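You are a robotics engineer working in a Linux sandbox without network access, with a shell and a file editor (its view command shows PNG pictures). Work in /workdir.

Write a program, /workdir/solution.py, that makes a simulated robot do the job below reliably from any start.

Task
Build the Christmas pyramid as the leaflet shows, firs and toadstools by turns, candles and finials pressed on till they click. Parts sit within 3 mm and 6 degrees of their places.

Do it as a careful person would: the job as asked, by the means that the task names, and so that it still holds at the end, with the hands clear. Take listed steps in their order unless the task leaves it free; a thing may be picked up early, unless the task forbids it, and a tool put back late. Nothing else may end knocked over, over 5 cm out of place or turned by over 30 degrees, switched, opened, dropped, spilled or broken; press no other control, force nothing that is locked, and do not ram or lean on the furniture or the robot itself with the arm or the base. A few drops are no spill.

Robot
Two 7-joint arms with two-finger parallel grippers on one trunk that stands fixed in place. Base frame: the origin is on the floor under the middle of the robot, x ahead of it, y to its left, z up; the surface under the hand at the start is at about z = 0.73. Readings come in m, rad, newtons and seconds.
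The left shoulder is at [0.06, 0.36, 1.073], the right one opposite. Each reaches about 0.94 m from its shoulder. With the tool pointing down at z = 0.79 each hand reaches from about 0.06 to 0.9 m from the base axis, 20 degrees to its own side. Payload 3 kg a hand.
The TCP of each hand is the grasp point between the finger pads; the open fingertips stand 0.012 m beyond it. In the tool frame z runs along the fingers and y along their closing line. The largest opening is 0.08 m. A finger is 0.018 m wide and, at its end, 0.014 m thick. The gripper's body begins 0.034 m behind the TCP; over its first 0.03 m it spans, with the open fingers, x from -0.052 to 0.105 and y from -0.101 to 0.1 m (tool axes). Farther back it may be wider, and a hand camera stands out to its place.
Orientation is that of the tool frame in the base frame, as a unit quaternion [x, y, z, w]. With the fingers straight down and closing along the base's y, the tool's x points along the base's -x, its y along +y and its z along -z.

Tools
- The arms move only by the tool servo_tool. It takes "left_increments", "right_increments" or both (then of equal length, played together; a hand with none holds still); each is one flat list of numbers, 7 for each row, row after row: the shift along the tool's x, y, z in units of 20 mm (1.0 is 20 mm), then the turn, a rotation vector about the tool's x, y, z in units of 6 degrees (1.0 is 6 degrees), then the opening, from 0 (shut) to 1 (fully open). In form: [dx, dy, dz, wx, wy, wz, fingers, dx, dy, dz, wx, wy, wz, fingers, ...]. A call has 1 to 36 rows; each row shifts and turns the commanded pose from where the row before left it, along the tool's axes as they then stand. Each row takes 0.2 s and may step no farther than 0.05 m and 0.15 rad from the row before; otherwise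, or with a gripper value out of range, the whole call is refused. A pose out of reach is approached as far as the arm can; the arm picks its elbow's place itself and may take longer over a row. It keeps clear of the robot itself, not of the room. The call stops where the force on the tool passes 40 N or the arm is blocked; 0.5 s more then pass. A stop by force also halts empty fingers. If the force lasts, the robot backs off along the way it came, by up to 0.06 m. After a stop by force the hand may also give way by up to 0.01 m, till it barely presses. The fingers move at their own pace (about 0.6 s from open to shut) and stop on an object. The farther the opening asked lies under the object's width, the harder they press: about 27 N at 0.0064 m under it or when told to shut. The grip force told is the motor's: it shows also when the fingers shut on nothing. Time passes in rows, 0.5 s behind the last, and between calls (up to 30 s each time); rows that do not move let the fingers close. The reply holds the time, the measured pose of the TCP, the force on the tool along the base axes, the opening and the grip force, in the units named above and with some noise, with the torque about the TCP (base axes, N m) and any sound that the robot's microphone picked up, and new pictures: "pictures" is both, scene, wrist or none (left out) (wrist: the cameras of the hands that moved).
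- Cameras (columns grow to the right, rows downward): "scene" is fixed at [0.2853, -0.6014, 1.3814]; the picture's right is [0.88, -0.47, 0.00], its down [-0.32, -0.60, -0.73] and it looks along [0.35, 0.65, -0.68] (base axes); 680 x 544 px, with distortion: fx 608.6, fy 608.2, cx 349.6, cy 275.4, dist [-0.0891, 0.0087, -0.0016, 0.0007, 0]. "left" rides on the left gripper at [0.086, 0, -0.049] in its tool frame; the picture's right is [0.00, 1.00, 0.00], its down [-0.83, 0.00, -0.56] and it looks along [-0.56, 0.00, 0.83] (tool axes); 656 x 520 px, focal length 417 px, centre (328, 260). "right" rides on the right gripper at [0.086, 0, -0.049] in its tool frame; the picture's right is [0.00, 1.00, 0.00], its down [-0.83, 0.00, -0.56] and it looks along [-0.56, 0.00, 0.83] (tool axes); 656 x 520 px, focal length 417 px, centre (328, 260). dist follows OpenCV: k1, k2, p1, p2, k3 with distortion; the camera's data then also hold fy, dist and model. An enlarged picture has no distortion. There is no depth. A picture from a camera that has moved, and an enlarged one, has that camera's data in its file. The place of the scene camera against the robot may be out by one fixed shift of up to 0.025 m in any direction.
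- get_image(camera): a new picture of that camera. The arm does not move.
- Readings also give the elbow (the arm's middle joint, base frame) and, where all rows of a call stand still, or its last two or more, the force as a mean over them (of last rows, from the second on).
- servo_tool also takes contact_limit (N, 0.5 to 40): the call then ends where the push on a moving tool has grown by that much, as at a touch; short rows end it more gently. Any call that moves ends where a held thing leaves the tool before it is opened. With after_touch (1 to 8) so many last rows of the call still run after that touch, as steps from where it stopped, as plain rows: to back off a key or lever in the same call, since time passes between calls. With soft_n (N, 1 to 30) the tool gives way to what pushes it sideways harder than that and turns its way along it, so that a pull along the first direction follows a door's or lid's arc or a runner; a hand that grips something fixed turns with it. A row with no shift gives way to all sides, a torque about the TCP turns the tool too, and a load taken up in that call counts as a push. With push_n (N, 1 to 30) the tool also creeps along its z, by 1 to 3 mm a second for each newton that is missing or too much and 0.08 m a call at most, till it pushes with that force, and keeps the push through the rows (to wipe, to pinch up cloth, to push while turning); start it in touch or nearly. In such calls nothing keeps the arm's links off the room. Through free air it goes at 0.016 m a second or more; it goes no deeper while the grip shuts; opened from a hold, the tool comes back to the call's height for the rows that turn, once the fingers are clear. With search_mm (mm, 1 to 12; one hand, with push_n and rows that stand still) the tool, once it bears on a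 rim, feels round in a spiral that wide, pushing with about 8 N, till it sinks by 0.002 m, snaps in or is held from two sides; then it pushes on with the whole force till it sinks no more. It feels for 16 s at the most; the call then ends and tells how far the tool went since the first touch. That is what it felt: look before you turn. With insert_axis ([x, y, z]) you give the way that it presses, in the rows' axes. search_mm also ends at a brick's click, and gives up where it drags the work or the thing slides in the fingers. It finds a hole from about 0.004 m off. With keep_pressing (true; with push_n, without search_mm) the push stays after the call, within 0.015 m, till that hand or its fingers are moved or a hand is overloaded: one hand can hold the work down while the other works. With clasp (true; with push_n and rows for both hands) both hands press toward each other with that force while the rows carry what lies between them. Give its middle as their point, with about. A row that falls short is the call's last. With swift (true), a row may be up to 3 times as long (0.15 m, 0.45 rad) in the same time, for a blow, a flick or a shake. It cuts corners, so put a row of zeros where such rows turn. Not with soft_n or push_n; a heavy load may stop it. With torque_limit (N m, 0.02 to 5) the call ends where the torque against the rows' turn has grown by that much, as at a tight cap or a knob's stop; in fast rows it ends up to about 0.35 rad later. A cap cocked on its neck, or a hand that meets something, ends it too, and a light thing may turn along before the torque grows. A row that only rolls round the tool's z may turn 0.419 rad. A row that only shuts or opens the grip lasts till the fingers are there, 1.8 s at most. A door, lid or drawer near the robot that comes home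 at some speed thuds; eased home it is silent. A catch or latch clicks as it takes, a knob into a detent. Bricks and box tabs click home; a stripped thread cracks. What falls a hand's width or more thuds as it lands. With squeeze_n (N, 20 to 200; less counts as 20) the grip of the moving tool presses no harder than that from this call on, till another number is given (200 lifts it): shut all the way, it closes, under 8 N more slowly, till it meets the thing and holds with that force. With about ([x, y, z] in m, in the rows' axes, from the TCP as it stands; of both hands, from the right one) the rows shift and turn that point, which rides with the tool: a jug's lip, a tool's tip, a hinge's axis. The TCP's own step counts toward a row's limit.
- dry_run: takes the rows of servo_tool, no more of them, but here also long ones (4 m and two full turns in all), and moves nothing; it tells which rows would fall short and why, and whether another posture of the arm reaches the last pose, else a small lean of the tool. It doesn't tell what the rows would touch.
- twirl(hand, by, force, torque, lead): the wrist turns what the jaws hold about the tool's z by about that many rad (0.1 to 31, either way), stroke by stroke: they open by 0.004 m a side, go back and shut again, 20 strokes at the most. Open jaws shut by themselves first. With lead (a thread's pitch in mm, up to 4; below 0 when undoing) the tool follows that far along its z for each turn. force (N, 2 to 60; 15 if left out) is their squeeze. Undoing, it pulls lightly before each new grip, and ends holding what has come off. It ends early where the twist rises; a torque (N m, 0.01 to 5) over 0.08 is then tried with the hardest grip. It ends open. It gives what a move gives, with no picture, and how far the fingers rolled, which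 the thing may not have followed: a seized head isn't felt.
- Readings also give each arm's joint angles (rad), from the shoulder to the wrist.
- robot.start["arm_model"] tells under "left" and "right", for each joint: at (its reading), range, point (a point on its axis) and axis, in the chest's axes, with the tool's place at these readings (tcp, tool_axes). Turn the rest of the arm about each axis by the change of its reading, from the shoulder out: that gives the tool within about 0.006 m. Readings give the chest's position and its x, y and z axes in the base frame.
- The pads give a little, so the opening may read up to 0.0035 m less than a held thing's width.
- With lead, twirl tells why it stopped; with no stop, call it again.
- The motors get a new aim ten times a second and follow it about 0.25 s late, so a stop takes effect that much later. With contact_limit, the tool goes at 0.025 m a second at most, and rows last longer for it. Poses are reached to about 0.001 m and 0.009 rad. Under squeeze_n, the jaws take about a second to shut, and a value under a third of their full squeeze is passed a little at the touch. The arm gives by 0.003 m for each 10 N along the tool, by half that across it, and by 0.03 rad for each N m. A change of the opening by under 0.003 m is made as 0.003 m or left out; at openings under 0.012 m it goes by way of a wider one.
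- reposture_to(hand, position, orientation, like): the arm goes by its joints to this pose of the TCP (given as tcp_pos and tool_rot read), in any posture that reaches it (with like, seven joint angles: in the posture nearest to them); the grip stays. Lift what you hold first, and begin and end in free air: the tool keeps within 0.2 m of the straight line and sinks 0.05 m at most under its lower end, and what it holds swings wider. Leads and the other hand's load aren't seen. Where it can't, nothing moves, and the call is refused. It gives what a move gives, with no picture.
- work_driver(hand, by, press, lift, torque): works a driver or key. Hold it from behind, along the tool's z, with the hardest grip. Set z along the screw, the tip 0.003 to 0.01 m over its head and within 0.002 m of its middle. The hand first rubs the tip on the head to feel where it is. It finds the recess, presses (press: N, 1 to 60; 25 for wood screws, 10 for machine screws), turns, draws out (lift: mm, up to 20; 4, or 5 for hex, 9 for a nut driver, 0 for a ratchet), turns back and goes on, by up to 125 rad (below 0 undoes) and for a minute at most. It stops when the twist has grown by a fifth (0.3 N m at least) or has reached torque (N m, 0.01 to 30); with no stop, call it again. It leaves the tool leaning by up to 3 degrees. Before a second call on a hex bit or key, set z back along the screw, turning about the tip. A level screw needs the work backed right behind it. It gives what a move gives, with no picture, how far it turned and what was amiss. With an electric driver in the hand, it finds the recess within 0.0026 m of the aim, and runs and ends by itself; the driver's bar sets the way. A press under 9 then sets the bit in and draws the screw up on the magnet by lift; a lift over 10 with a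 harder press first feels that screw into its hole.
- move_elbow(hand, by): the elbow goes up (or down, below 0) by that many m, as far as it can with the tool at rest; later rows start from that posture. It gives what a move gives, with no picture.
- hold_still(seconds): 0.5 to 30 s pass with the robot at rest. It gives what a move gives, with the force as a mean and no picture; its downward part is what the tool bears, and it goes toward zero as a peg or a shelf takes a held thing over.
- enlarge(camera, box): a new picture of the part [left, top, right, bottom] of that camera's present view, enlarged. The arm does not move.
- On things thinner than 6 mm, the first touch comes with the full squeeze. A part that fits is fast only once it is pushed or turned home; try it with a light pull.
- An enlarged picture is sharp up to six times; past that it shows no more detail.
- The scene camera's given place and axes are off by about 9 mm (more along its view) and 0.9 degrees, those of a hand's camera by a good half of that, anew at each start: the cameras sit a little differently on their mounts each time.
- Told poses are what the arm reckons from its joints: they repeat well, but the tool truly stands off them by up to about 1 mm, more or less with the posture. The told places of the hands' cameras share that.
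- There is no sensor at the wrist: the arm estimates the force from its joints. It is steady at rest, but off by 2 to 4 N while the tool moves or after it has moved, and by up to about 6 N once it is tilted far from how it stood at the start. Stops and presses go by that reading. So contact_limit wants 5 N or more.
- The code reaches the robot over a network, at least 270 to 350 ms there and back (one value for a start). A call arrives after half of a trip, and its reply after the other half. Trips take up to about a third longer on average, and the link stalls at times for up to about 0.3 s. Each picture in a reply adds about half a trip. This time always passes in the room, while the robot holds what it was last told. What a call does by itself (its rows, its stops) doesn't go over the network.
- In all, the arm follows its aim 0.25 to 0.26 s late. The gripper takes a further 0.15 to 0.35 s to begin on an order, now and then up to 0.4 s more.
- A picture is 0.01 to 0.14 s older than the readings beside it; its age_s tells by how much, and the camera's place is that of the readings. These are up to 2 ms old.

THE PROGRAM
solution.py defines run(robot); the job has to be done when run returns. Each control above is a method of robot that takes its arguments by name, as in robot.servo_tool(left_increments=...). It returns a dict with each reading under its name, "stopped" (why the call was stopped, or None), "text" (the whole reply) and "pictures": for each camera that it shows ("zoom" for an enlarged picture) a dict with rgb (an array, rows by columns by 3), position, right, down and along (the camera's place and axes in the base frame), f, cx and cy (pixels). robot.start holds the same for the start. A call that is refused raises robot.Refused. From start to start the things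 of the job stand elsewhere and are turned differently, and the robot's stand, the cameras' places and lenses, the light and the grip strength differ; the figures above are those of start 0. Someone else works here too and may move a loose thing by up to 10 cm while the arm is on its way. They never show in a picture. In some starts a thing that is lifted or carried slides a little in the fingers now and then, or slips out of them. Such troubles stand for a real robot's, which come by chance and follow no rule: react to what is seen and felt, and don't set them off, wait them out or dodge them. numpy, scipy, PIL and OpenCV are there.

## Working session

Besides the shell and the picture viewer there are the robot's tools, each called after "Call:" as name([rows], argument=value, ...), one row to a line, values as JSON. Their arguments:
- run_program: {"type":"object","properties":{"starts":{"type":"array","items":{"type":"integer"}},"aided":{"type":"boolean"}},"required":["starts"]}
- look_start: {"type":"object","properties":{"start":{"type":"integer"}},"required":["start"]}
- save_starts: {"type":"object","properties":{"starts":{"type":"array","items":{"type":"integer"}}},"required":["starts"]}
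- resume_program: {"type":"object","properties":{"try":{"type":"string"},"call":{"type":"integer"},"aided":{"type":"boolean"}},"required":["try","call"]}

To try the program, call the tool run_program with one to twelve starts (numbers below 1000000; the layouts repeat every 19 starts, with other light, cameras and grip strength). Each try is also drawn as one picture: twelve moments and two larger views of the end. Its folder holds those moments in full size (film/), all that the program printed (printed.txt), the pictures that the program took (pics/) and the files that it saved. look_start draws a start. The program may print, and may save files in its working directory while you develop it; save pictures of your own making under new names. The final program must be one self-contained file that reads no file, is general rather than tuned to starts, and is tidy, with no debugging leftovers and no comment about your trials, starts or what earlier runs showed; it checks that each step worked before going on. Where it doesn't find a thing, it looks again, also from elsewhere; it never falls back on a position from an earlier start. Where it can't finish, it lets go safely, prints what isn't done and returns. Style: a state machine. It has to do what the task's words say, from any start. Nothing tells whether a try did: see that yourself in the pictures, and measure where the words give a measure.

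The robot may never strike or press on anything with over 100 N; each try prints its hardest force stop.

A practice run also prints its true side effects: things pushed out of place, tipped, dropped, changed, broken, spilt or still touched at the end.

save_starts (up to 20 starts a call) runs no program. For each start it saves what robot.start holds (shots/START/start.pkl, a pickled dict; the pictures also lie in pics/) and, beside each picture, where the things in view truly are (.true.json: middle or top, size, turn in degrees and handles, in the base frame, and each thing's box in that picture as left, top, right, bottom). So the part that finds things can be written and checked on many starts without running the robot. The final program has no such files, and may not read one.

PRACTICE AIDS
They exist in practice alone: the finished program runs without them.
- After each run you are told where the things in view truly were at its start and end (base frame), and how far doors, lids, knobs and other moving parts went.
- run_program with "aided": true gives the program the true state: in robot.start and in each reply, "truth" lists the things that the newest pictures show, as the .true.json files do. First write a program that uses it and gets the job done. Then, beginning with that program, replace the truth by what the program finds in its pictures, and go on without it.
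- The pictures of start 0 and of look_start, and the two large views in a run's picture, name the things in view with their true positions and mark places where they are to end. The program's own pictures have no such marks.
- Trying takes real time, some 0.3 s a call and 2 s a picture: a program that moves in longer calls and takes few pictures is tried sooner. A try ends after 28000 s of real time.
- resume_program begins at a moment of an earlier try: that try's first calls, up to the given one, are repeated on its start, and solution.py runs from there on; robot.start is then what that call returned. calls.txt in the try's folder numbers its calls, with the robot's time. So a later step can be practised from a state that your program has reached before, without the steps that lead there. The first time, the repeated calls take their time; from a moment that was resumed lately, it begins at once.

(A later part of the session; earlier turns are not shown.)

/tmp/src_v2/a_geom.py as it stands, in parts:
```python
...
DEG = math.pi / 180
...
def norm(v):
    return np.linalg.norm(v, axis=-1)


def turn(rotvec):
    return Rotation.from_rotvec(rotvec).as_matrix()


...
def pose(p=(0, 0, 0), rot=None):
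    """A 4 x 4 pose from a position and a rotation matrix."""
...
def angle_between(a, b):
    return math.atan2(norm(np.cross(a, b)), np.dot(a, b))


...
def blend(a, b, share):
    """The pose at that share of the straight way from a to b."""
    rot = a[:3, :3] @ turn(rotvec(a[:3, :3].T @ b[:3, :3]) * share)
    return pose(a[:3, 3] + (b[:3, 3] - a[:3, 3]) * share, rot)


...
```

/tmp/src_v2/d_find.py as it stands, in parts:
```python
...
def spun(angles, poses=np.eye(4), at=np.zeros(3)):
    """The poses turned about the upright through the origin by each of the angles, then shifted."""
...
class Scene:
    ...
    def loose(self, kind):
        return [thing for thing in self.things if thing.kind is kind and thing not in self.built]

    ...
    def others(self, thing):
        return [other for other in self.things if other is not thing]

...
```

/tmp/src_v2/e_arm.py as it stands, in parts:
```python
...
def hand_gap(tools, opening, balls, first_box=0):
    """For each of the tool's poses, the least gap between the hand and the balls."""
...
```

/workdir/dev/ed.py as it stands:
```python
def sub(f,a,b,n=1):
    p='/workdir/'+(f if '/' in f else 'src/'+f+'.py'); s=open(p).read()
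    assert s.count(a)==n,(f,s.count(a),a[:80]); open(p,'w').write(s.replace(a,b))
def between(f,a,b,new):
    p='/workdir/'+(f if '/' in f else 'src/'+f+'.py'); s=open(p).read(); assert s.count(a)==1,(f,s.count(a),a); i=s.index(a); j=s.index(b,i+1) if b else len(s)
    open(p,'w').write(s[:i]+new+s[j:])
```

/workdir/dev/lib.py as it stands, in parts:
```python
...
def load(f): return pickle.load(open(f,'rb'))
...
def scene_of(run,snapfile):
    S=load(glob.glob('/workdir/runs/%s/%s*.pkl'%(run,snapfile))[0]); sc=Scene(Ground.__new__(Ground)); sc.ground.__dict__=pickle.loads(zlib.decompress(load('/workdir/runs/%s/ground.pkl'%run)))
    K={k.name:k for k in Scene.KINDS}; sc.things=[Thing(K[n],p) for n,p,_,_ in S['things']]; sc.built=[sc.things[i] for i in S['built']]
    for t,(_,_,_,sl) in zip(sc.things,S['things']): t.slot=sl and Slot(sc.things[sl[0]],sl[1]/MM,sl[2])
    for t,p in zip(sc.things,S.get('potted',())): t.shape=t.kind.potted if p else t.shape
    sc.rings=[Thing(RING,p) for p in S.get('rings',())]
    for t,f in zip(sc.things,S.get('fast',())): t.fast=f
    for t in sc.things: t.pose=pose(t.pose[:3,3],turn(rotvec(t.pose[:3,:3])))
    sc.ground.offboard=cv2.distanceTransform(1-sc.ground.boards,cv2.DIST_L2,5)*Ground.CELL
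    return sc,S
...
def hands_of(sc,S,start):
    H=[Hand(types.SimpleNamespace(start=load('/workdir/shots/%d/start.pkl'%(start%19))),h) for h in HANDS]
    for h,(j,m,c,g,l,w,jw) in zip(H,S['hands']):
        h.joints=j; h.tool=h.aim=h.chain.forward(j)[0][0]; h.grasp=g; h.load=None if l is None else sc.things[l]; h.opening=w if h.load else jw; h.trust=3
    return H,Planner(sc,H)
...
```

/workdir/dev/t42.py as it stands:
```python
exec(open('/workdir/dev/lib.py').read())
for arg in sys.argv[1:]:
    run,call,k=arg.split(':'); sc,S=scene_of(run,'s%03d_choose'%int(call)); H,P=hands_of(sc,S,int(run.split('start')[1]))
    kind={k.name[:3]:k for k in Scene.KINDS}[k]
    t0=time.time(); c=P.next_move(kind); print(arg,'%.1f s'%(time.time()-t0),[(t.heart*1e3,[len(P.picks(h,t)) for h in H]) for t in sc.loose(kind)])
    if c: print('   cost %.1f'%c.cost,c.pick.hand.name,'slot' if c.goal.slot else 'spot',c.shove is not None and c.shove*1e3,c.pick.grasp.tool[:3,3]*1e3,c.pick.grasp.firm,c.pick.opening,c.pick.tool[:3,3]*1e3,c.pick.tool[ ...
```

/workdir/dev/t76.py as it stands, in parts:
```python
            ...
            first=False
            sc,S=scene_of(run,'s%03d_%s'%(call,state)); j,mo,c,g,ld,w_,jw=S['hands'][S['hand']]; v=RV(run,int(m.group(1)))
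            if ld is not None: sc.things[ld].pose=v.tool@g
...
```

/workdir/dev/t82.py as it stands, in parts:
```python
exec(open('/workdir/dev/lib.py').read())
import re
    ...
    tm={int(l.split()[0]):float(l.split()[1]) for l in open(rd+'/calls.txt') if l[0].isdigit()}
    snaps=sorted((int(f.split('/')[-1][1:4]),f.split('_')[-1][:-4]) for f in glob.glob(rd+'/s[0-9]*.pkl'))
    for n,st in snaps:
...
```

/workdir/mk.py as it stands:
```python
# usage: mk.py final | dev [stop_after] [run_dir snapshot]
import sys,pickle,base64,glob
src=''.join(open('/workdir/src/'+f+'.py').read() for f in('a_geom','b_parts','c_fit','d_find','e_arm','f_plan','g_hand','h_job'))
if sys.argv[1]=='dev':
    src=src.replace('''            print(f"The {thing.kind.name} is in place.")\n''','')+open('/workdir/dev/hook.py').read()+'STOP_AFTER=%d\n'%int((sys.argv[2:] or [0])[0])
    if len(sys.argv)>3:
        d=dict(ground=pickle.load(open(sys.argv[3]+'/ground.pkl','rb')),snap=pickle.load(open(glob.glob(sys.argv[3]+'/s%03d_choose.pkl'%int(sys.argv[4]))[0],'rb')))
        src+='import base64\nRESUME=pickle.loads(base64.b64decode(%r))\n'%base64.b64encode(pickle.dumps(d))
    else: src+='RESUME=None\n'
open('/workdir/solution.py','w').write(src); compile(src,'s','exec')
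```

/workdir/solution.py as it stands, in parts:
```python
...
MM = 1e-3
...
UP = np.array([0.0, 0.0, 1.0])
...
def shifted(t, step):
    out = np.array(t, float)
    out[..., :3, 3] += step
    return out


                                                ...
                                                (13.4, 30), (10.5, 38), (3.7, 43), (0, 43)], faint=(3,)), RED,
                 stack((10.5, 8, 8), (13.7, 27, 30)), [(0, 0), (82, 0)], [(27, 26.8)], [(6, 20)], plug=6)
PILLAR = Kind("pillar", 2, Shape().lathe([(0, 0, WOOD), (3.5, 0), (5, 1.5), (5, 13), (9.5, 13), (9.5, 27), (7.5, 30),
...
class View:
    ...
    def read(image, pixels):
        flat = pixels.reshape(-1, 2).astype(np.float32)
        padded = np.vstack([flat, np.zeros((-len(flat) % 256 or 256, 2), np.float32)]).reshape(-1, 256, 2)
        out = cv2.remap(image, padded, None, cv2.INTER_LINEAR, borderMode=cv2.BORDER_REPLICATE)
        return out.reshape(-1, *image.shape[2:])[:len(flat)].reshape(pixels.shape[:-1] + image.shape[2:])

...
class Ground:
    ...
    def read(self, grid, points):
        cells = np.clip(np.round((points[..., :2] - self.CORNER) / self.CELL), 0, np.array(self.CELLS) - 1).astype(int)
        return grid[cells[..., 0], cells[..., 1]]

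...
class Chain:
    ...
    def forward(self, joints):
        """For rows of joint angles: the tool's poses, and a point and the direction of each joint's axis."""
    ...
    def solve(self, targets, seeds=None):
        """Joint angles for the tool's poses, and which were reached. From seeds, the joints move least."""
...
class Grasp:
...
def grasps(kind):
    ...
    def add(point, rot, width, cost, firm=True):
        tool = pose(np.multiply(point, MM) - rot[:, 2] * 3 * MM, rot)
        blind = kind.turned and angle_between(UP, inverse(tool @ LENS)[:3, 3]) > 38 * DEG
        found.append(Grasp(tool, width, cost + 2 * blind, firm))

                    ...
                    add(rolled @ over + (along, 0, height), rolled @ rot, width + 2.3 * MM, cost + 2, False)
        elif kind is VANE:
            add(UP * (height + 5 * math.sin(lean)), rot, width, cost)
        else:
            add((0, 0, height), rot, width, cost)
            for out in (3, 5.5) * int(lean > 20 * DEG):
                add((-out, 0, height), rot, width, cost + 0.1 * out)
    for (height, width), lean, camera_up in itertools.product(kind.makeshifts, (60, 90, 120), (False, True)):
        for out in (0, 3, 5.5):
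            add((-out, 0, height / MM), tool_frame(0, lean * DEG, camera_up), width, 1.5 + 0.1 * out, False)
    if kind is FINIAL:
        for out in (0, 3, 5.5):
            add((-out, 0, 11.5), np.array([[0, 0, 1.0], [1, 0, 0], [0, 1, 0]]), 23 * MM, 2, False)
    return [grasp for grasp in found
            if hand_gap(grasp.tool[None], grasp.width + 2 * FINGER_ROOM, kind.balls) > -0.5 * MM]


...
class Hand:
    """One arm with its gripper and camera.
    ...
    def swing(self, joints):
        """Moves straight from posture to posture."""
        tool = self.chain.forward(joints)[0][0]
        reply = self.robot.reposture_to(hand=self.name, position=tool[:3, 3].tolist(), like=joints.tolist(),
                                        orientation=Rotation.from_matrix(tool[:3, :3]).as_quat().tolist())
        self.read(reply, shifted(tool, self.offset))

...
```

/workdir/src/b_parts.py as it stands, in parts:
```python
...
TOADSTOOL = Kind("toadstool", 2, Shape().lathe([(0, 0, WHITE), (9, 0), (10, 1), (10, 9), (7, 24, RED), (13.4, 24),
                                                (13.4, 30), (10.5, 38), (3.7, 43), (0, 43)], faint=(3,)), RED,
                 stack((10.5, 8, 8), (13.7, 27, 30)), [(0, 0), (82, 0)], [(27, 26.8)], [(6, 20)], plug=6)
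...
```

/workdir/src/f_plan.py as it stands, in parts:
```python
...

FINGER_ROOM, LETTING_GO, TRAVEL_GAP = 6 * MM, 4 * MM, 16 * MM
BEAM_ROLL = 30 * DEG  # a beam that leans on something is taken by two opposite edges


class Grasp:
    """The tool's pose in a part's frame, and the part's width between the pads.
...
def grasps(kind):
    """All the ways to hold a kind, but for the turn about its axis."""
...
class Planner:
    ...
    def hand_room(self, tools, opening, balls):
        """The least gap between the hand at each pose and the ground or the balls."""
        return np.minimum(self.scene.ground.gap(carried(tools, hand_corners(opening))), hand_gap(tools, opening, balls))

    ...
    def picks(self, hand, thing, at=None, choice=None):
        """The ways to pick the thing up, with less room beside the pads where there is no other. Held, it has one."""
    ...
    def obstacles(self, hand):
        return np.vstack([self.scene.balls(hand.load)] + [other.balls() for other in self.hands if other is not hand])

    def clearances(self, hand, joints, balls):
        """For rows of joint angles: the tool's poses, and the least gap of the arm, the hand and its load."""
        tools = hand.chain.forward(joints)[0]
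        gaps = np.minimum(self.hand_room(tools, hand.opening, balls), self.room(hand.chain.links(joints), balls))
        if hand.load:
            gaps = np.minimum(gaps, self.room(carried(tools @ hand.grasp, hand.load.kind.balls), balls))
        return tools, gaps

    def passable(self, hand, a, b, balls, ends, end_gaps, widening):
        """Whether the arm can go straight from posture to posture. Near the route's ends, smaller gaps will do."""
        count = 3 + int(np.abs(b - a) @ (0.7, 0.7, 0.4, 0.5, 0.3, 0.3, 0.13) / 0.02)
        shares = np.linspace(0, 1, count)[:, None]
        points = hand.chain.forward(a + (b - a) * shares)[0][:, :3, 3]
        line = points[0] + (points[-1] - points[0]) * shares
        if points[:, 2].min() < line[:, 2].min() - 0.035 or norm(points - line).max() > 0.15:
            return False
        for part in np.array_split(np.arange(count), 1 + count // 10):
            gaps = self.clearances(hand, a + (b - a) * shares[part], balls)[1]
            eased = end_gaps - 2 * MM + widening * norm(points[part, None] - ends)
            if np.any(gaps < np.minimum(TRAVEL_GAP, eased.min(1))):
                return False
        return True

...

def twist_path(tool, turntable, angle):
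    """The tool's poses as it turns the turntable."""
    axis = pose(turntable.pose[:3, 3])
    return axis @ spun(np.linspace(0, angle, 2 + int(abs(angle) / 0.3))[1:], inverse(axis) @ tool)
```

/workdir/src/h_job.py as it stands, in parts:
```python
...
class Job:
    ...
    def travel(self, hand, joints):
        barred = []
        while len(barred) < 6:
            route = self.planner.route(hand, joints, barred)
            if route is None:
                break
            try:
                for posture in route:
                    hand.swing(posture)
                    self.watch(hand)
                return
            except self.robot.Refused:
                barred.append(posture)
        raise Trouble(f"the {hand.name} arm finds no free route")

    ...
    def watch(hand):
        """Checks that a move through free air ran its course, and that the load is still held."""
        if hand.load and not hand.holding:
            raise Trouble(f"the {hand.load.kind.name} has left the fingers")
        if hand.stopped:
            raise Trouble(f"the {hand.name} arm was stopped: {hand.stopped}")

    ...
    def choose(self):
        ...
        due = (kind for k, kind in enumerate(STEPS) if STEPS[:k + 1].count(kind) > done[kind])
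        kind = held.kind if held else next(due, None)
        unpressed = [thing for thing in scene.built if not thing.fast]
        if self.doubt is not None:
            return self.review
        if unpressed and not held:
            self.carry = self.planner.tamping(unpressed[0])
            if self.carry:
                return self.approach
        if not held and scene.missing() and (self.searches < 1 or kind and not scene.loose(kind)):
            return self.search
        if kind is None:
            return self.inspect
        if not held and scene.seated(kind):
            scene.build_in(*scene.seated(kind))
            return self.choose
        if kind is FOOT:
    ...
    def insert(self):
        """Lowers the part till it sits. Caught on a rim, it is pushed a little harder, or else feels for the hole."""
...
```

Call:
resume_program(try="runs/030_start314", call=131, aided=true)

```text
start 314: the program ran to its end; ended at 368 s after 4 calls; force stops 0; side effects: py toadstool1 is still touched; picture: runs/032_start314/film.png
truly, at the start (base frame, m): pyramid foot middle [0.767, 0.141, 0.752], turned -91.0 degrees; pyramid turntable middle [0.868, 0.396, 0.829], turned 50.0 degrees; little fir middle [0.671, 0.486, 0.768], turned -126.0 degrees; toadstool middle [0.71, 0.377, 0.761], turned 125.0 degrees; little fir middle [0.72, 0.435, 0.768], turned -90.0 degrees; toadstool middle [0.832, 0.273, 0.743], turned 177.0 degrees; cross beam middle [0.653, 0.363, 0.754], turned -96.0 degrees; turned pillar middle [0.71, -0.007, 0.814], turned -90.0 degrees; turned pillar middle [0.645, -0.006, 0.814], turned -90.0 degrees; vane wheel middle [0.802, -0.117, 0.774], turned -90.0 degrees; red finial middle [0.63, -0.057, 0.749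], turned -149.0 degrees; red finial middle [0.622, -0.201, 0.749], turned -75.0 degrees; pyramid candle middle [0.691, -0.061, 0.775], turned -90.0 degrees; pyramid candle middle [0.69, -0.105, 0.775], turned -90.0 degrees; pyramid candle middle [0.69, -0.149, 0.775], turned -90.0 degrees; pyramid candle middle [0.69, -0.193, 0.775], turned -90.0 degrees
truly, at the end (base frame, m): pyramid foot middle [0.669, 0.158, 0.752], turned 5.0 degrees; pyramid turntable middle [0.666, 0.156, 0.843], turned 57.0 degrees; little fir middle [0.66, 0.191, 0.81], turned -118.0 degrees; toadstool middle [0.633, 0.15, 0.802], turned -32.0 degrees; little fir middle [0.674, 0.123, 0.81], turned 126.0 degrees; toadstool middle [0.723, 0.144, 0.865], turned 102.0 degrees; cross beam middle [0.653, 0.363, 0.754], turned -96.0 degrees; turned pillar middle [0.71, -0.007, 0.814], turned -90.0 degrees; turned pillar middle [0.645, -0.006, 0.814], turned -90.0 degrees; vane wheel middle [0.802, -0.117, 0.774], turned -90.0 degrees; red finial middle [0.63, -0.057, 0.749], turned -132.0 degrees; red finial middle [0.676, -0.305, 0.741], turned -70.0 degrees; pyramid candle middle [0.691, -0.061, 0.775], turned -90.0 degrees; pyramid candle middle [0.69, -0.105, 0.775], turned -90.0 degrees; pyramid candle middle [0.69, -0.149, 0.775], turned -90.0 degrees; pyramid candle middle [0.69, -0.193, 0.775], turned -90.0 degrees
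[([0.688, 0.141, 0.752], -9.0, 0), ([0.685, 0.14, 0.843], 50.0, 2)]
1 [-0.   -0.01  0.    0.02 -0.   -0.01  0.  ] [ 0.2 -1.  -2.3] None [([0.669, 0.158, 0.752], 5.0, 0), ([0.666, 0.156, 0.843], 57.0, 2)]
```

```bash
cd /workdir && ls runs/032_start314/ runs/032_start314/film runs/031_start314/film && tail -6 runs/032_start314/calls.txt
```

```text
runs/031_start314/film:
00_0s.png
01_28s.png
02_83s.png
03_115s.png
04_154s.png
05_195s.png
06_231s.png
07_292s.png
08_360s.png
09_369s.png
10_376s.png
11_382s.png

runs/032_start314/:
calls.txt
film
film.png
pics
printed.txt
solution.py

runs/032_start314/film:
00_358s.png
01_358s.png
02_361s.png
03_361s.png
04_361s.png
05_361s.png
06_368s.png
07_368s.png
08_368s.png
09_368s.png
10_368s.png
11_368s.png
130 357.5 s servo_tool
131 359.6 s servo_tool
132 360.7 s reposture_to
133 361.1 s get_image
134 367.5 s reposture_to
135 367.8 s get_image
```

View /workdir/runs/032_start314/film.png

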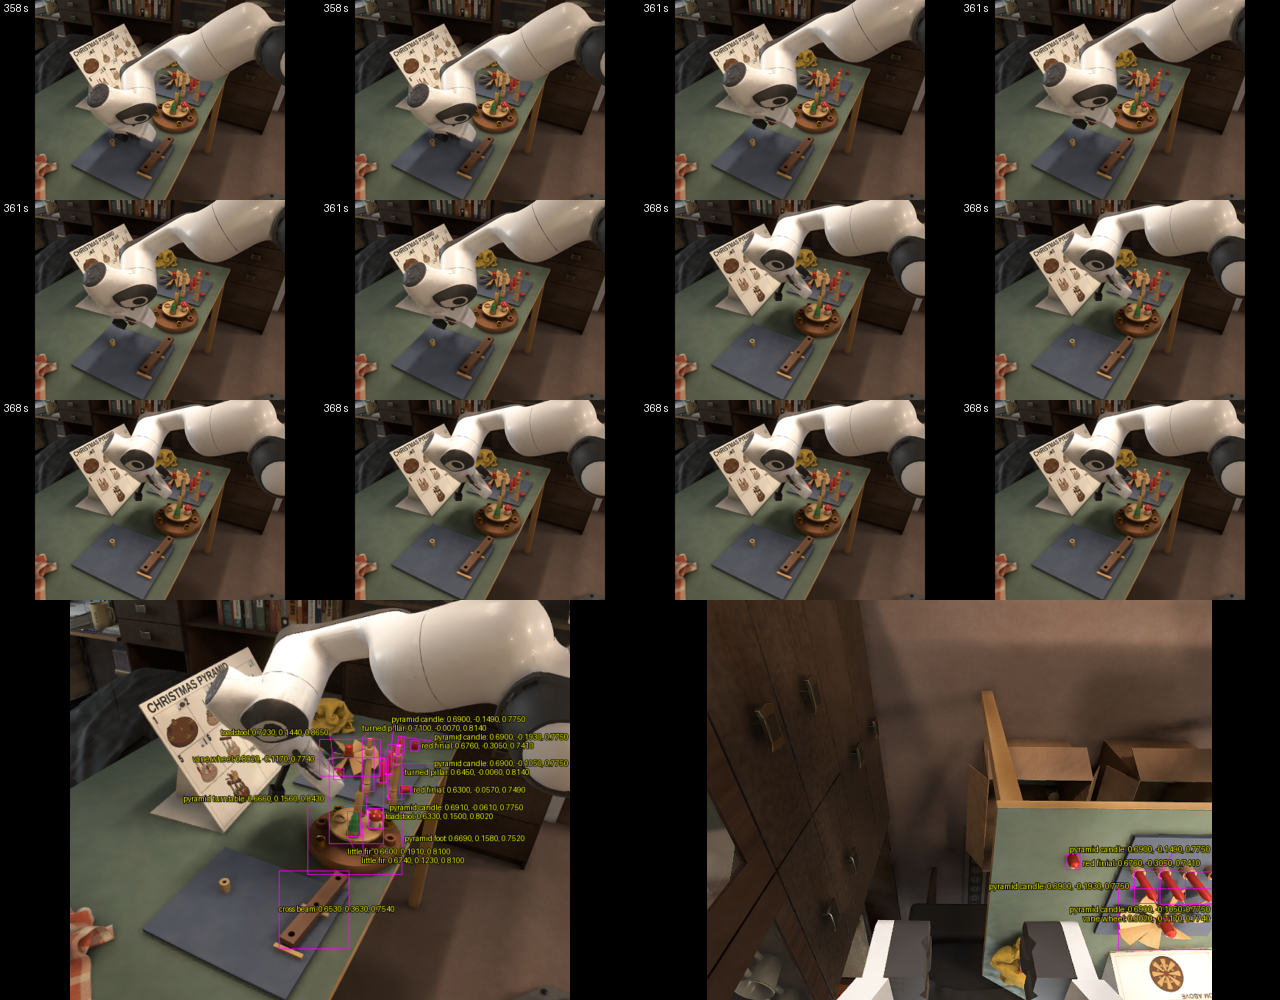

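```bash
cd /workdir && cat > dev/x2.py <<'EOF'
import pickle,sys
S=pickle.load(open('/workdir/runs/030_start314/s132_aim.pkl','rb')); b=[float(x) for x in S['hands'][0][0]]
src=''.join(open('/workdir/src/%s.py'%f).read() for f in ('a_geom','b_parts','c_fit','d_find','e_arm','f_plan','g_hand'))
src+='''
def run(robot):
    np.set_printoptions(precision=2,suppress=True,linewidth=200)
    h=Hand(robot,'left'); h.jaws=0; a0=h.joints; b0=np.array(%r)
    def foot():
        r=robot.get_image(camera='scene'); return [(x['centre'][:2],x['yaw']) for x in r['truth'] if 'foot' in x['name'] or 'turnt' in x['name']]
    def creep(j):
        a=h.joints; n=1+int(np.abs(j-a).max()/.4)
        for k in range(n): h.swing(a+(j-a)*(k+1)/n)
    print(foot())
    for up,s0,s1 in %s:
        a=h.chain.solve(shifted(h.chain.forward(a0)[0][0],UP*up*MM),a0)[0][0]; b=h.chain.solve(shifted(h.chain.forward(b0)[0][0],UP*up*MM),b0)[0][0]
        creep(a+(b-a)*s0); f=foot(); h.swing(a+(b-a)*s1); g=foot(); print(up,s0,s1,h.stopped,f,g if g!=f else 'same')
'''%(b,sys.argv[1])
open('/workdir/solution.py','w').write(src)
EOF
python3 dev/x2.py "[(0,.7,1),(0,.4,1),(0,.15,1),(0,0,.85),(80,0,1),(55,0,1),(35,0,1),(22,0,1)]"
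```

```text
(no output)
```

Call:
resume_program(try="runs/030_start314", call=131, aided=true)

```text
start 314: the program ran to its end; ended at 509 s after 89 calls; force stops 0; side effects: py toadstool0 on the floor; py toadstool1 is still touched; picture: runs/033_start314/film.png
truly, at the start (base frame, m): pyramid foot middle [0.767, 0.141, 0.752], turned -91.0 degrees; pyramid turntable middle [0.868, 0.396, 0.829], turned 50.0 degrees; little fir middle [0.671, 0.486, 0.768], turned -126.0 degrees; toadstool middle [0.71, 0.377, 0.761], turned 125.0 degrees; little fir middle [0.72, 0.435, 0.768], turned -90.0 degrees; toadstool middle [0.832, 0.273, 0.743], turned 177.0 degrees; cross beam middle [0.653, 0.363, 0.754], turned -96.0 degrees; turned pillar middle [0.71, -0.007, 0.814], turned -90.0 degrees; turned pillar middle [0.645, -0.006, 0.814], turned -90.0 degrees; vane wheel middle [0.802, -0.117, 0.774], turned -90.0 degrees; red finial middle [0.63, -0.057, 0.749], turned -149.0 degrees; red finial middle [0.622, -0.201, 0.749], turned -75.0 degrees; pyramid candle middle [0.691, -0.061, 0.775], turned -90.0 degrees; pyramid candle middle [0.69, -0.105, 0.775], turned -90.0 degrees; pyramid candle middle [0.69, -0.149, 0.775], turned -90.0 degrees; pyramid candle middle [0.69, -0.193, 0.775], turned -90.0 degrees
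truly, at the end (base frame, m): pyramid foot middle [0.68, 0.14, 0.752], turned -11.0 degrees; pyramid turntable middle [0.677, 0.142, 0.843], turned 40.0 degrees; little fir middle [0.706, 0.224, 0.764], turned 84.0 degrees; toadstool middle [0.521, 0.024, 0.013], turned -54.0 degrees; little fir middle [0.688, 0.008, 0.75], turned -34.0 degrees; toadstool middle [0.723, 0.144, 0.875], turned 102.0 degrees; cross beam middle [0.653, 0.363, 0.754], turned -96.0 degrees; turned pillar middle [0.71, -0.007, 0.814], turned -90.0 degrees; turned pillar middle [0.645, -0.006, 0.814], turned -90.0 degrees; vane wheel middle [0.802, -0.117, 0.774], turned -90.0 degrees; red finial middle [0.631, -0.059, 0.749], turned -59.0 degrees; red finial middle [0.676, -0.305, 0.741], turned -70.0 degrees; pyramid candle middle [0.691, -0.061, 0.775], turned -90.0 degrees; pyramid candle middle [0.69, -0.105, 0.775], turned -90.0 degrees; pyramid candle middle [0.69, -0.149, 0.775], turned -90.0 degrees; pyramid candle middle [0.69, -0.193, 0.775], turned -90.0 degrees
[([0.688, 0.141], -9.0), ([0.685, 0.14], 50.0)]
0 0.7 1 None [([0.688, 0.141], -9.0), ([0.685, 0.14], 50.0)] same
0 0.4 1 None [([0.688, 0.141], -9.0), ([0.685, 0.14], 50.0)] same
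0 0.15 1 None [([0.688, 0.141], -9.0), ([0.685, 0.14], 50.0)] [([0.686, 0.142], -8.0), ([0.684, 0.144], 46.0)]
0 0 0.85 None [([0.686, 0.142], -8.0), ([0.684, 0.144], 46.0)] same
80 0 1 None [([0.686, 0.142], -8.0), ([0.684, 0.144], 46.0)] same
55 0 1 None [([0.686, 0.142], -8.0), ([0.684, 0.144], 46.0)] [([0.682, 0.141], -11.0), ([0.68, 0.144], 42.0)]
35 0 1 None [([0.682, 0.141], -11.0), ([0.68, 0.144], 42.0)] [([0.68, 0.141], -11.0), ([0.678, 0.142], 41.0)]
22 0 1 None [([0.68, 0.141], -11.0), ([0.678, 0.142], 41.0)] [([0.68, 0.14], -11.0), ([0.677, 0.142], 40.0)]
```

```bash
cd /workdir && export OMP_NUM_THREADS=1 OPENBLAS_NUM_THREADS=1 && cat > /tmp/e.py <<'EOF'
exec(open('dev/ed.py').read())
sub('f_plan','''FINGER_ROOM, LETTING_GO, TRAVEL_GAP = 6 * MM, 4 * MM, 16 * MM
''','''FINGER_ROOM, LETTING_GO, TRAVEL_GAP = 6 * MM, 4 * MM, 16 * MM
# The gaps that a route keeps, the best first, each with how fast it has to open out from the route's ends.
MARGINS = ((28 * MM, 0.2), (TRAVEL_GAP, 0.12), (TRAVEL_GAP, 0.02))
LONGEST_SWING = 1.0  # the arm keeps to the line between two postures only if no joint turns much more than this
''')
between('f_plan','''    def passable(''','''def twist_path''','''    def passable(self, hand, a, b, balls, ends, end_gaps, margin):
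        """Whether the arm can go straight from posture to posture. Near the route's ends, smaller gaps will do."""
        count, (gap, widening) = 3 + int(np.abs(b - a) @ (0.7, 0.7, 0.4, 0.5, 0.3, 0.3, 0.13) / 0.02), margin
        shares = np.linspace(0, 1, count)[:, None]
        points = hand.chain.forward(a + (b - a) * shares)[0][:, :3, 3]
        line = points[0] + (points[-1] - points[0]) * shares
        if points[:, 2].min() < line[:, 2].min() - 0.035 or norm(points - line).max() > 0.15:
            return False
        for part in np.array_split(shares, 1 + count // 10):
            tools, gaps = self.clearances(hand, a + (b - a) * part, balls)
            away = norm(tools[:, None, :3] - ends[:, :3]) if False else tools[:, None, :3] - ends[:, :3]
            away = norm(away[..., 3]) + 0.05 * norm(norm(away[..., :3]))
            if np.any(gaps < np.minimum(gap, np.min(end_gaps - 2 * MM + widening * away, 1))):
                return False
        return True

    def route(self, hand, goal, barred=()):
        """The postures, a short swing apart, through which the arm gets to the goal posture; or None.

        None of barred may be the first.
        """
        balls, nodes = self.obstacles(hand), np.array([hand.joints, goal])
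        ends, end_gaps = self.clearances(hand, nodes, balls)
        end_gaps[1] = max(end_gaps[1], 2 * MM)
        seeds = [hand.joints + (goal - hand.joints) * share for share in (0, 1, 0.25, 0.5, 0.75)]
        middles = hand.chain.forward(seeds)[0]
        middles[2:, :3, 3] = [blend(*ends, share)[:3, 3] for share in (0.25, 0.5, 0.75)]
        lifts = [(0, 0, 0.04), (0, 0, 0.09), (0, 0, 0.15), (-0.03, 0, 0.22), (-0.12, 0, 0.12), (-0.12, 0, 0.28)]
        backs = [shifted(middles[:2] @ pose(-UP * back), UP * lift) for back, lift in ((0.04, 0.02), (0.08, 0.08))]
        nodes = np.vstack([nodes, hand.chain.solve(np.vstack([shifted(middles, lift) for lift in lifts] + backs),
                                                   seeds * len(lifts) + seeds[:2] * len(backs))[0]])
        tools, gaps = self.clearances(hand, nodes, balls)
        points = tools[:, :3, 3]
        costs = 0.5 + np.abs(nodes[:, None] - nodes).max(2) + 2 * norm(points[:, None] - points)
        costs[:, 2:][:, gaps[2:] < min(TRAVEL_GAP, end_gaps.min() - 2 * MM)] = np.inf
        costs[0, [any(np.allclose(swings(nodes[0], node)[0], bar) for bar in barred) for node in nodes]] = np.inf
        for margin in MARGINS:
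            path = shortest_path(costs, lambda i, j: self.passable(hand, *nodes[[i, j]], balls, ends, end_gaps, margin))
            if path:
                return np.vstack([swings(nodes[i], nodes[j]) for i, j in path])
        return None


def shortest_path(costs, passable):
    """The edges of the cheapest way from node 0 to node 1, or None. Only promising edges are tried."""
    costs, passable = costs.copy(), functools.lru_cache(maxsize=None)(passable)
    for _ in range(150):
        lengths, before = dijkstra(costs, indices=0, return_predecessors=True)
        if np.isinf(lengths[1]):
            break
        path = [(before[1], 1)]
        while path[0][0]:
            path.insert(0, (before[path[0][0]], path[0][0]))
        blocked = next((edge for edge in path if not passable(*edge)), None)
        if not blocked:
            return path
        costs[blocked] = np.inf
    return None


def swings(a, b):
    """The postures that split the line from one posture to another into short swings."""
    return np.linspace(a, b, 2 + int(np.abs(b - a).max() / LONGEST_SWING))[1:]


''')
sub('f_plan','''norm(tools[:, None, :3] - ends[:, :3]) if False else ''','')
sub('h_job','''                for posture in route:
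                    hand.swing(posture)
                    self.watch(hand)
''','''                for posture in route:
                    hand.swing(posture)
                    if hand.stopped:
                        self.doubt = hand.tool[:3, 3]
                    self.watch(hand)
''')
EOF
cat dev/ed.py; python3 /tmp/e.py; awk 'length>120' src/*.py; tail -25 src/f_plan.py; grep -n "^def norm" -A3 src/a_geom.py
```

```text
def sub(f,a,b,n=1):
    p='/workdir/'+(f if '/' in f else 'src/'+f+'.py'); s=open(p).read()
    assert s.count(a)==n,(f,s.count(a),a[:80]); open(p,'w').write(s.replace(a,b))
def between(f,a,b,new):
    p='/workdir/'+(f if '/' in f else 'src/'+f+'.py'); s=open(p).read(); assert s.count(a)==1,(f,s.count(a),a); i=s.index(a); j=s.index(b,i+1) if b else len(s)
    open(p,'w').write(s[:i]+new+s[j:])
    """The edges of the cheapest way from node 0 to node 1, or None. Only promising edges are tried."""
    costs, passable = costs.copy(), functools.lru_cache(maxsize=None)(passable)
    for _ in range(150):
        lengths, before = dijkstra(costs, indices=0, return_predecessors=True)
        if np.isinf(lengths[1]):
            break
        path = [(before[1], 1)]
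        while path[0][0]:
            path.insert(0, (before[path[0][0]], path[0][0]))
        blocked = next((edge for edge in path if not passable(*edge)), None)
        if not blocked:
            return path
        costs[blocked] = np.inf
    return None


def swings(a, b):
    """The postures that split the line from one posture to another into short swings."""
    return np.linspace(a, b, 2 + int(np.abs(b - a).max() / LONGEST_SWING))[1:]


def twist_path(tool, turntable, angle):
    """The tool's poses as it turns the turntable."""
    axis = pose(turntable.pose[:3, 3])
    return axis @ spun(np.linspace(0, angle, 2 + int(abs(angle) / 0.3))[1:], inverse(axis) @ tool)
34:def norm(v):
35-    return np.linalg.norm(v, axis=-1)
36-
37-
```

```bash
cd /workdir && export OMP_NUM_THREADS=1 OPENBLAS_NUM_THREADS=1 && cat > /tmp/e.py <<'EOF'
exec(open('dev/ed.py').read())
sub('f_plan','''        costs[0, [any(np.allclose(swings(nodes[0], node)[0], bar) for bar in barred) for node in nodes]] = np.inf
''','''        for bar in barred:
            costs[0, [norm(swings(nodes[0], node)[0] - bar) < 0.1 for node in nodes]] = np.inf
''')
EOF
python3 /tmp/e.py; cat > dev/t84.py <<'EOF'
exec(open('/workdir/dev/lib.py').read())
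import shutil
R=[]
for rd in sorted(glob.glob('/workdir/runs/'+sys.argv[1])):
    run=rd.split('/')[-1]
    if not glob.glob(rd+'/ground.pkl'): continue
    snaps=sorted((int(f.split('/')[-1][1:4]),f.split('_')[-1][:-4]) for f in glob.glob(rd+'/s[0-9]*.pkl'))
    for st0,st1 in(('convey','aim'),('approach','lower')):
      for n,st in snaps:
        nx=[m for m,s in snaps if m>n and s==st1]
        if st!=st0 or not nx or nx[0]>n+8: continue
        sc,S=scene_of(run,'s%03d_%s'%(n,st0)); H,P=hands_of(sc,S,int(run.split('start')[1])); S1=load(rd+'/s%03d_%s.pkl'%(nx[0],st1)); h=H[S1['hand']]
        if S1['hand']!=S['hand']: continue
        if not h.load: h.opening=min(h.opening,S1['hands'][S1['hand']][6]+.01)
        b=np.array(S1['hands'][S1['hand']][0]); used=[]
        ps=P.passable; P.passable=lambda *a:(used.append(a[-1]),ps(*a))[1]
        t0=time.time(); r=P.route(h,b); dt=time.time()-t0
        R.append((run,n,st0,r is not None and len(r),nx[0]-n,MARGINS.index(used[-1]),dt))
        if r is None or R[-1][5]: print(R[-1])
A=np.array([r[3:] for r in R],float); print(len(R),A.mean(0).round(2).tolist(),A.max(0))
EOF
(python3 dev/t84.py '028*' > /tmp/a.txt &) ; python3 dev/t84.py '030*'; sleep 20; cat /tmp/a.txt
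```

```text
183 [2.25, 2.14, 0.0, 0.14] [5. 5. 0. 1.]
181 [2.23, 2.17, 0.0, 0.14] [7.  4.  0.  1.2]
```

```bash
cd /workdir && export OMP_NUM_THREADS=1 OPENBLAS_NUM_THREADS=1 && cat > /tmp/v.py <<'EOF'
exec(open('/workdir/dev/lib.py').read())
run='030_start314'; fs=sorted(glob.glob('/workdir/runs/%s/s15*_choose.pkl'%run)); f=fs[0].split('/')[-1][:-4]
sc,S=scene_of(run,f); H,P=hands_of(sc,S,314); t=sc.loose(TOADSTOOL)[0]; print(f,t.pose[:3,3]*1e3,t.pose[:3,2]*10,[(b.kind.name,b.pose[:3,3]*1e3) for b in sc.built])
print([len(P.picks(h,t)) for h in H])
B=sc.balls(t)
at=pose(t.pose[:3,3], turn(UP * math.atan2(t.pose[1, 2], t.pose[0, 2])) @ turn((0, angle_between(UP,t.pose[:3,2]), 0)))
res=[]
for g in grasps(TOADSTOOL):
    T=at@spun(np.arange(0,360,5)*DEG,g.tool); T=T[(T[:,2,2]<.05)&(np.abs(T[:,2,1])<.4)]
    if len(T):
        gp=P.hand_room(T,g.width+3*MM,B); k=gp.argmax(); res.append((round(gp[k]*1e3,1),g.firm,g.tool[:3,3]*1e3,T[k,:3,2]*10,min((round(hand_gap(T[k][None],g.width+3*MM,o.balls)[0]*1e3,1),o.kind.name) for o in sc.others(t))))
for r in sorted(res,key=lambda r:-r[0])[:8]: print(r)
EOF
python3 /tmp/v.py
```

```text
s157_choose [629.1 144.1 793.9] [ 7.8  6.2 -0.1] [('foot', array([670.4, 151.9, 730. ])), ('turntable', array([670.4, 151.9, 754. ])), ('fir', array([668.1, 186.8, 782. ])), ('fir', array([672.8, 117. , 782. ])), ('toadstool', array([705.4, 154.3, 782. ]))]
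[0, 0]
(np.float64(-1.1), False, array([-8.1,  0. ,  4.5]), array([ 3.9,  3.1, -8.7]), (np.float64(-1.1), 'turntable'))
(np.float64(-2.5), False, array([-8.1,  0. ,  4.5]), array([ 4.3,  2.5, -8.7]), (np.float64(-2.5), 'turntable'))
(np.float64(-3.5), False, array([-5.6,  0. ,  4.5]), array([ 3.9,  3.1, -8.7]), (np.float64(-3.5), 'turntable'))
(np.float64(-4.4), False, array([-5.6,  0. ,  4.5]), array([ 3.9,  3.1, -8.7]), (np.float64(-4.4), 'turntable'))
(np.float64(-6.4), False, array([-2.6,  0. ,  4.5]), array([ 3.9,  3.1, -8.7]), (np.float64(-6.4), 'turntable'))
(np.float64(-6.4), False, array([-2.6,  0. ,  4.5]), array([ 3.9,  3.1, -8.7]), (np.float64(-6.4), 'turntable'))
(np.float64(-8.4), True, array([-2.1,  0. , 24.9]), array([ 5.1,  4.8, -7.1]), (np.float64(-8.4), 'turntable'))
(np.float64(-8.5), True, array([-5.1,  0. , 24.9]), array([ 6.3,  3.4, -7. ]), (np.float64(-8.5), 'turntable'))
```

```bash
cd /workdir && export OMP_NUM_THREADS=1 OPENBLAS_NUM_THREADS=1 && cat > /tmp/e.py <<'EOF'
exec(open('dev/ed.py').read())
sub('b_parts','''[(27, 26.8)], [(6, 20)], plug=6)''','''[(27, 26.8)], [(1, 20), (6, 20)], plug=6)''')
sub('f_plan','''        for out in (0, 3, 5.5):
            add((-out, 0, height / MM)''','''        for out in (0, 3, 5, 7):
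            add((-out, 0, height / MM)''')
sub('f_plan','''1.5 + 0.1 * out, False)''','''1.5 + 0.03 * out ** 2, False)''')
EOF
python3 /tmp/e.py; awk 'length>120' src/*.py; python3 dev/t42.py 030_start314:157:toa; python3 mk.py final && cp solution.py dev/final_v3.py; python3 mk.py dev 0
```

```text
030_start314:157:toa 2.0 s [(array([653.8, 163.7, 793.7]), [1, 1])]
```

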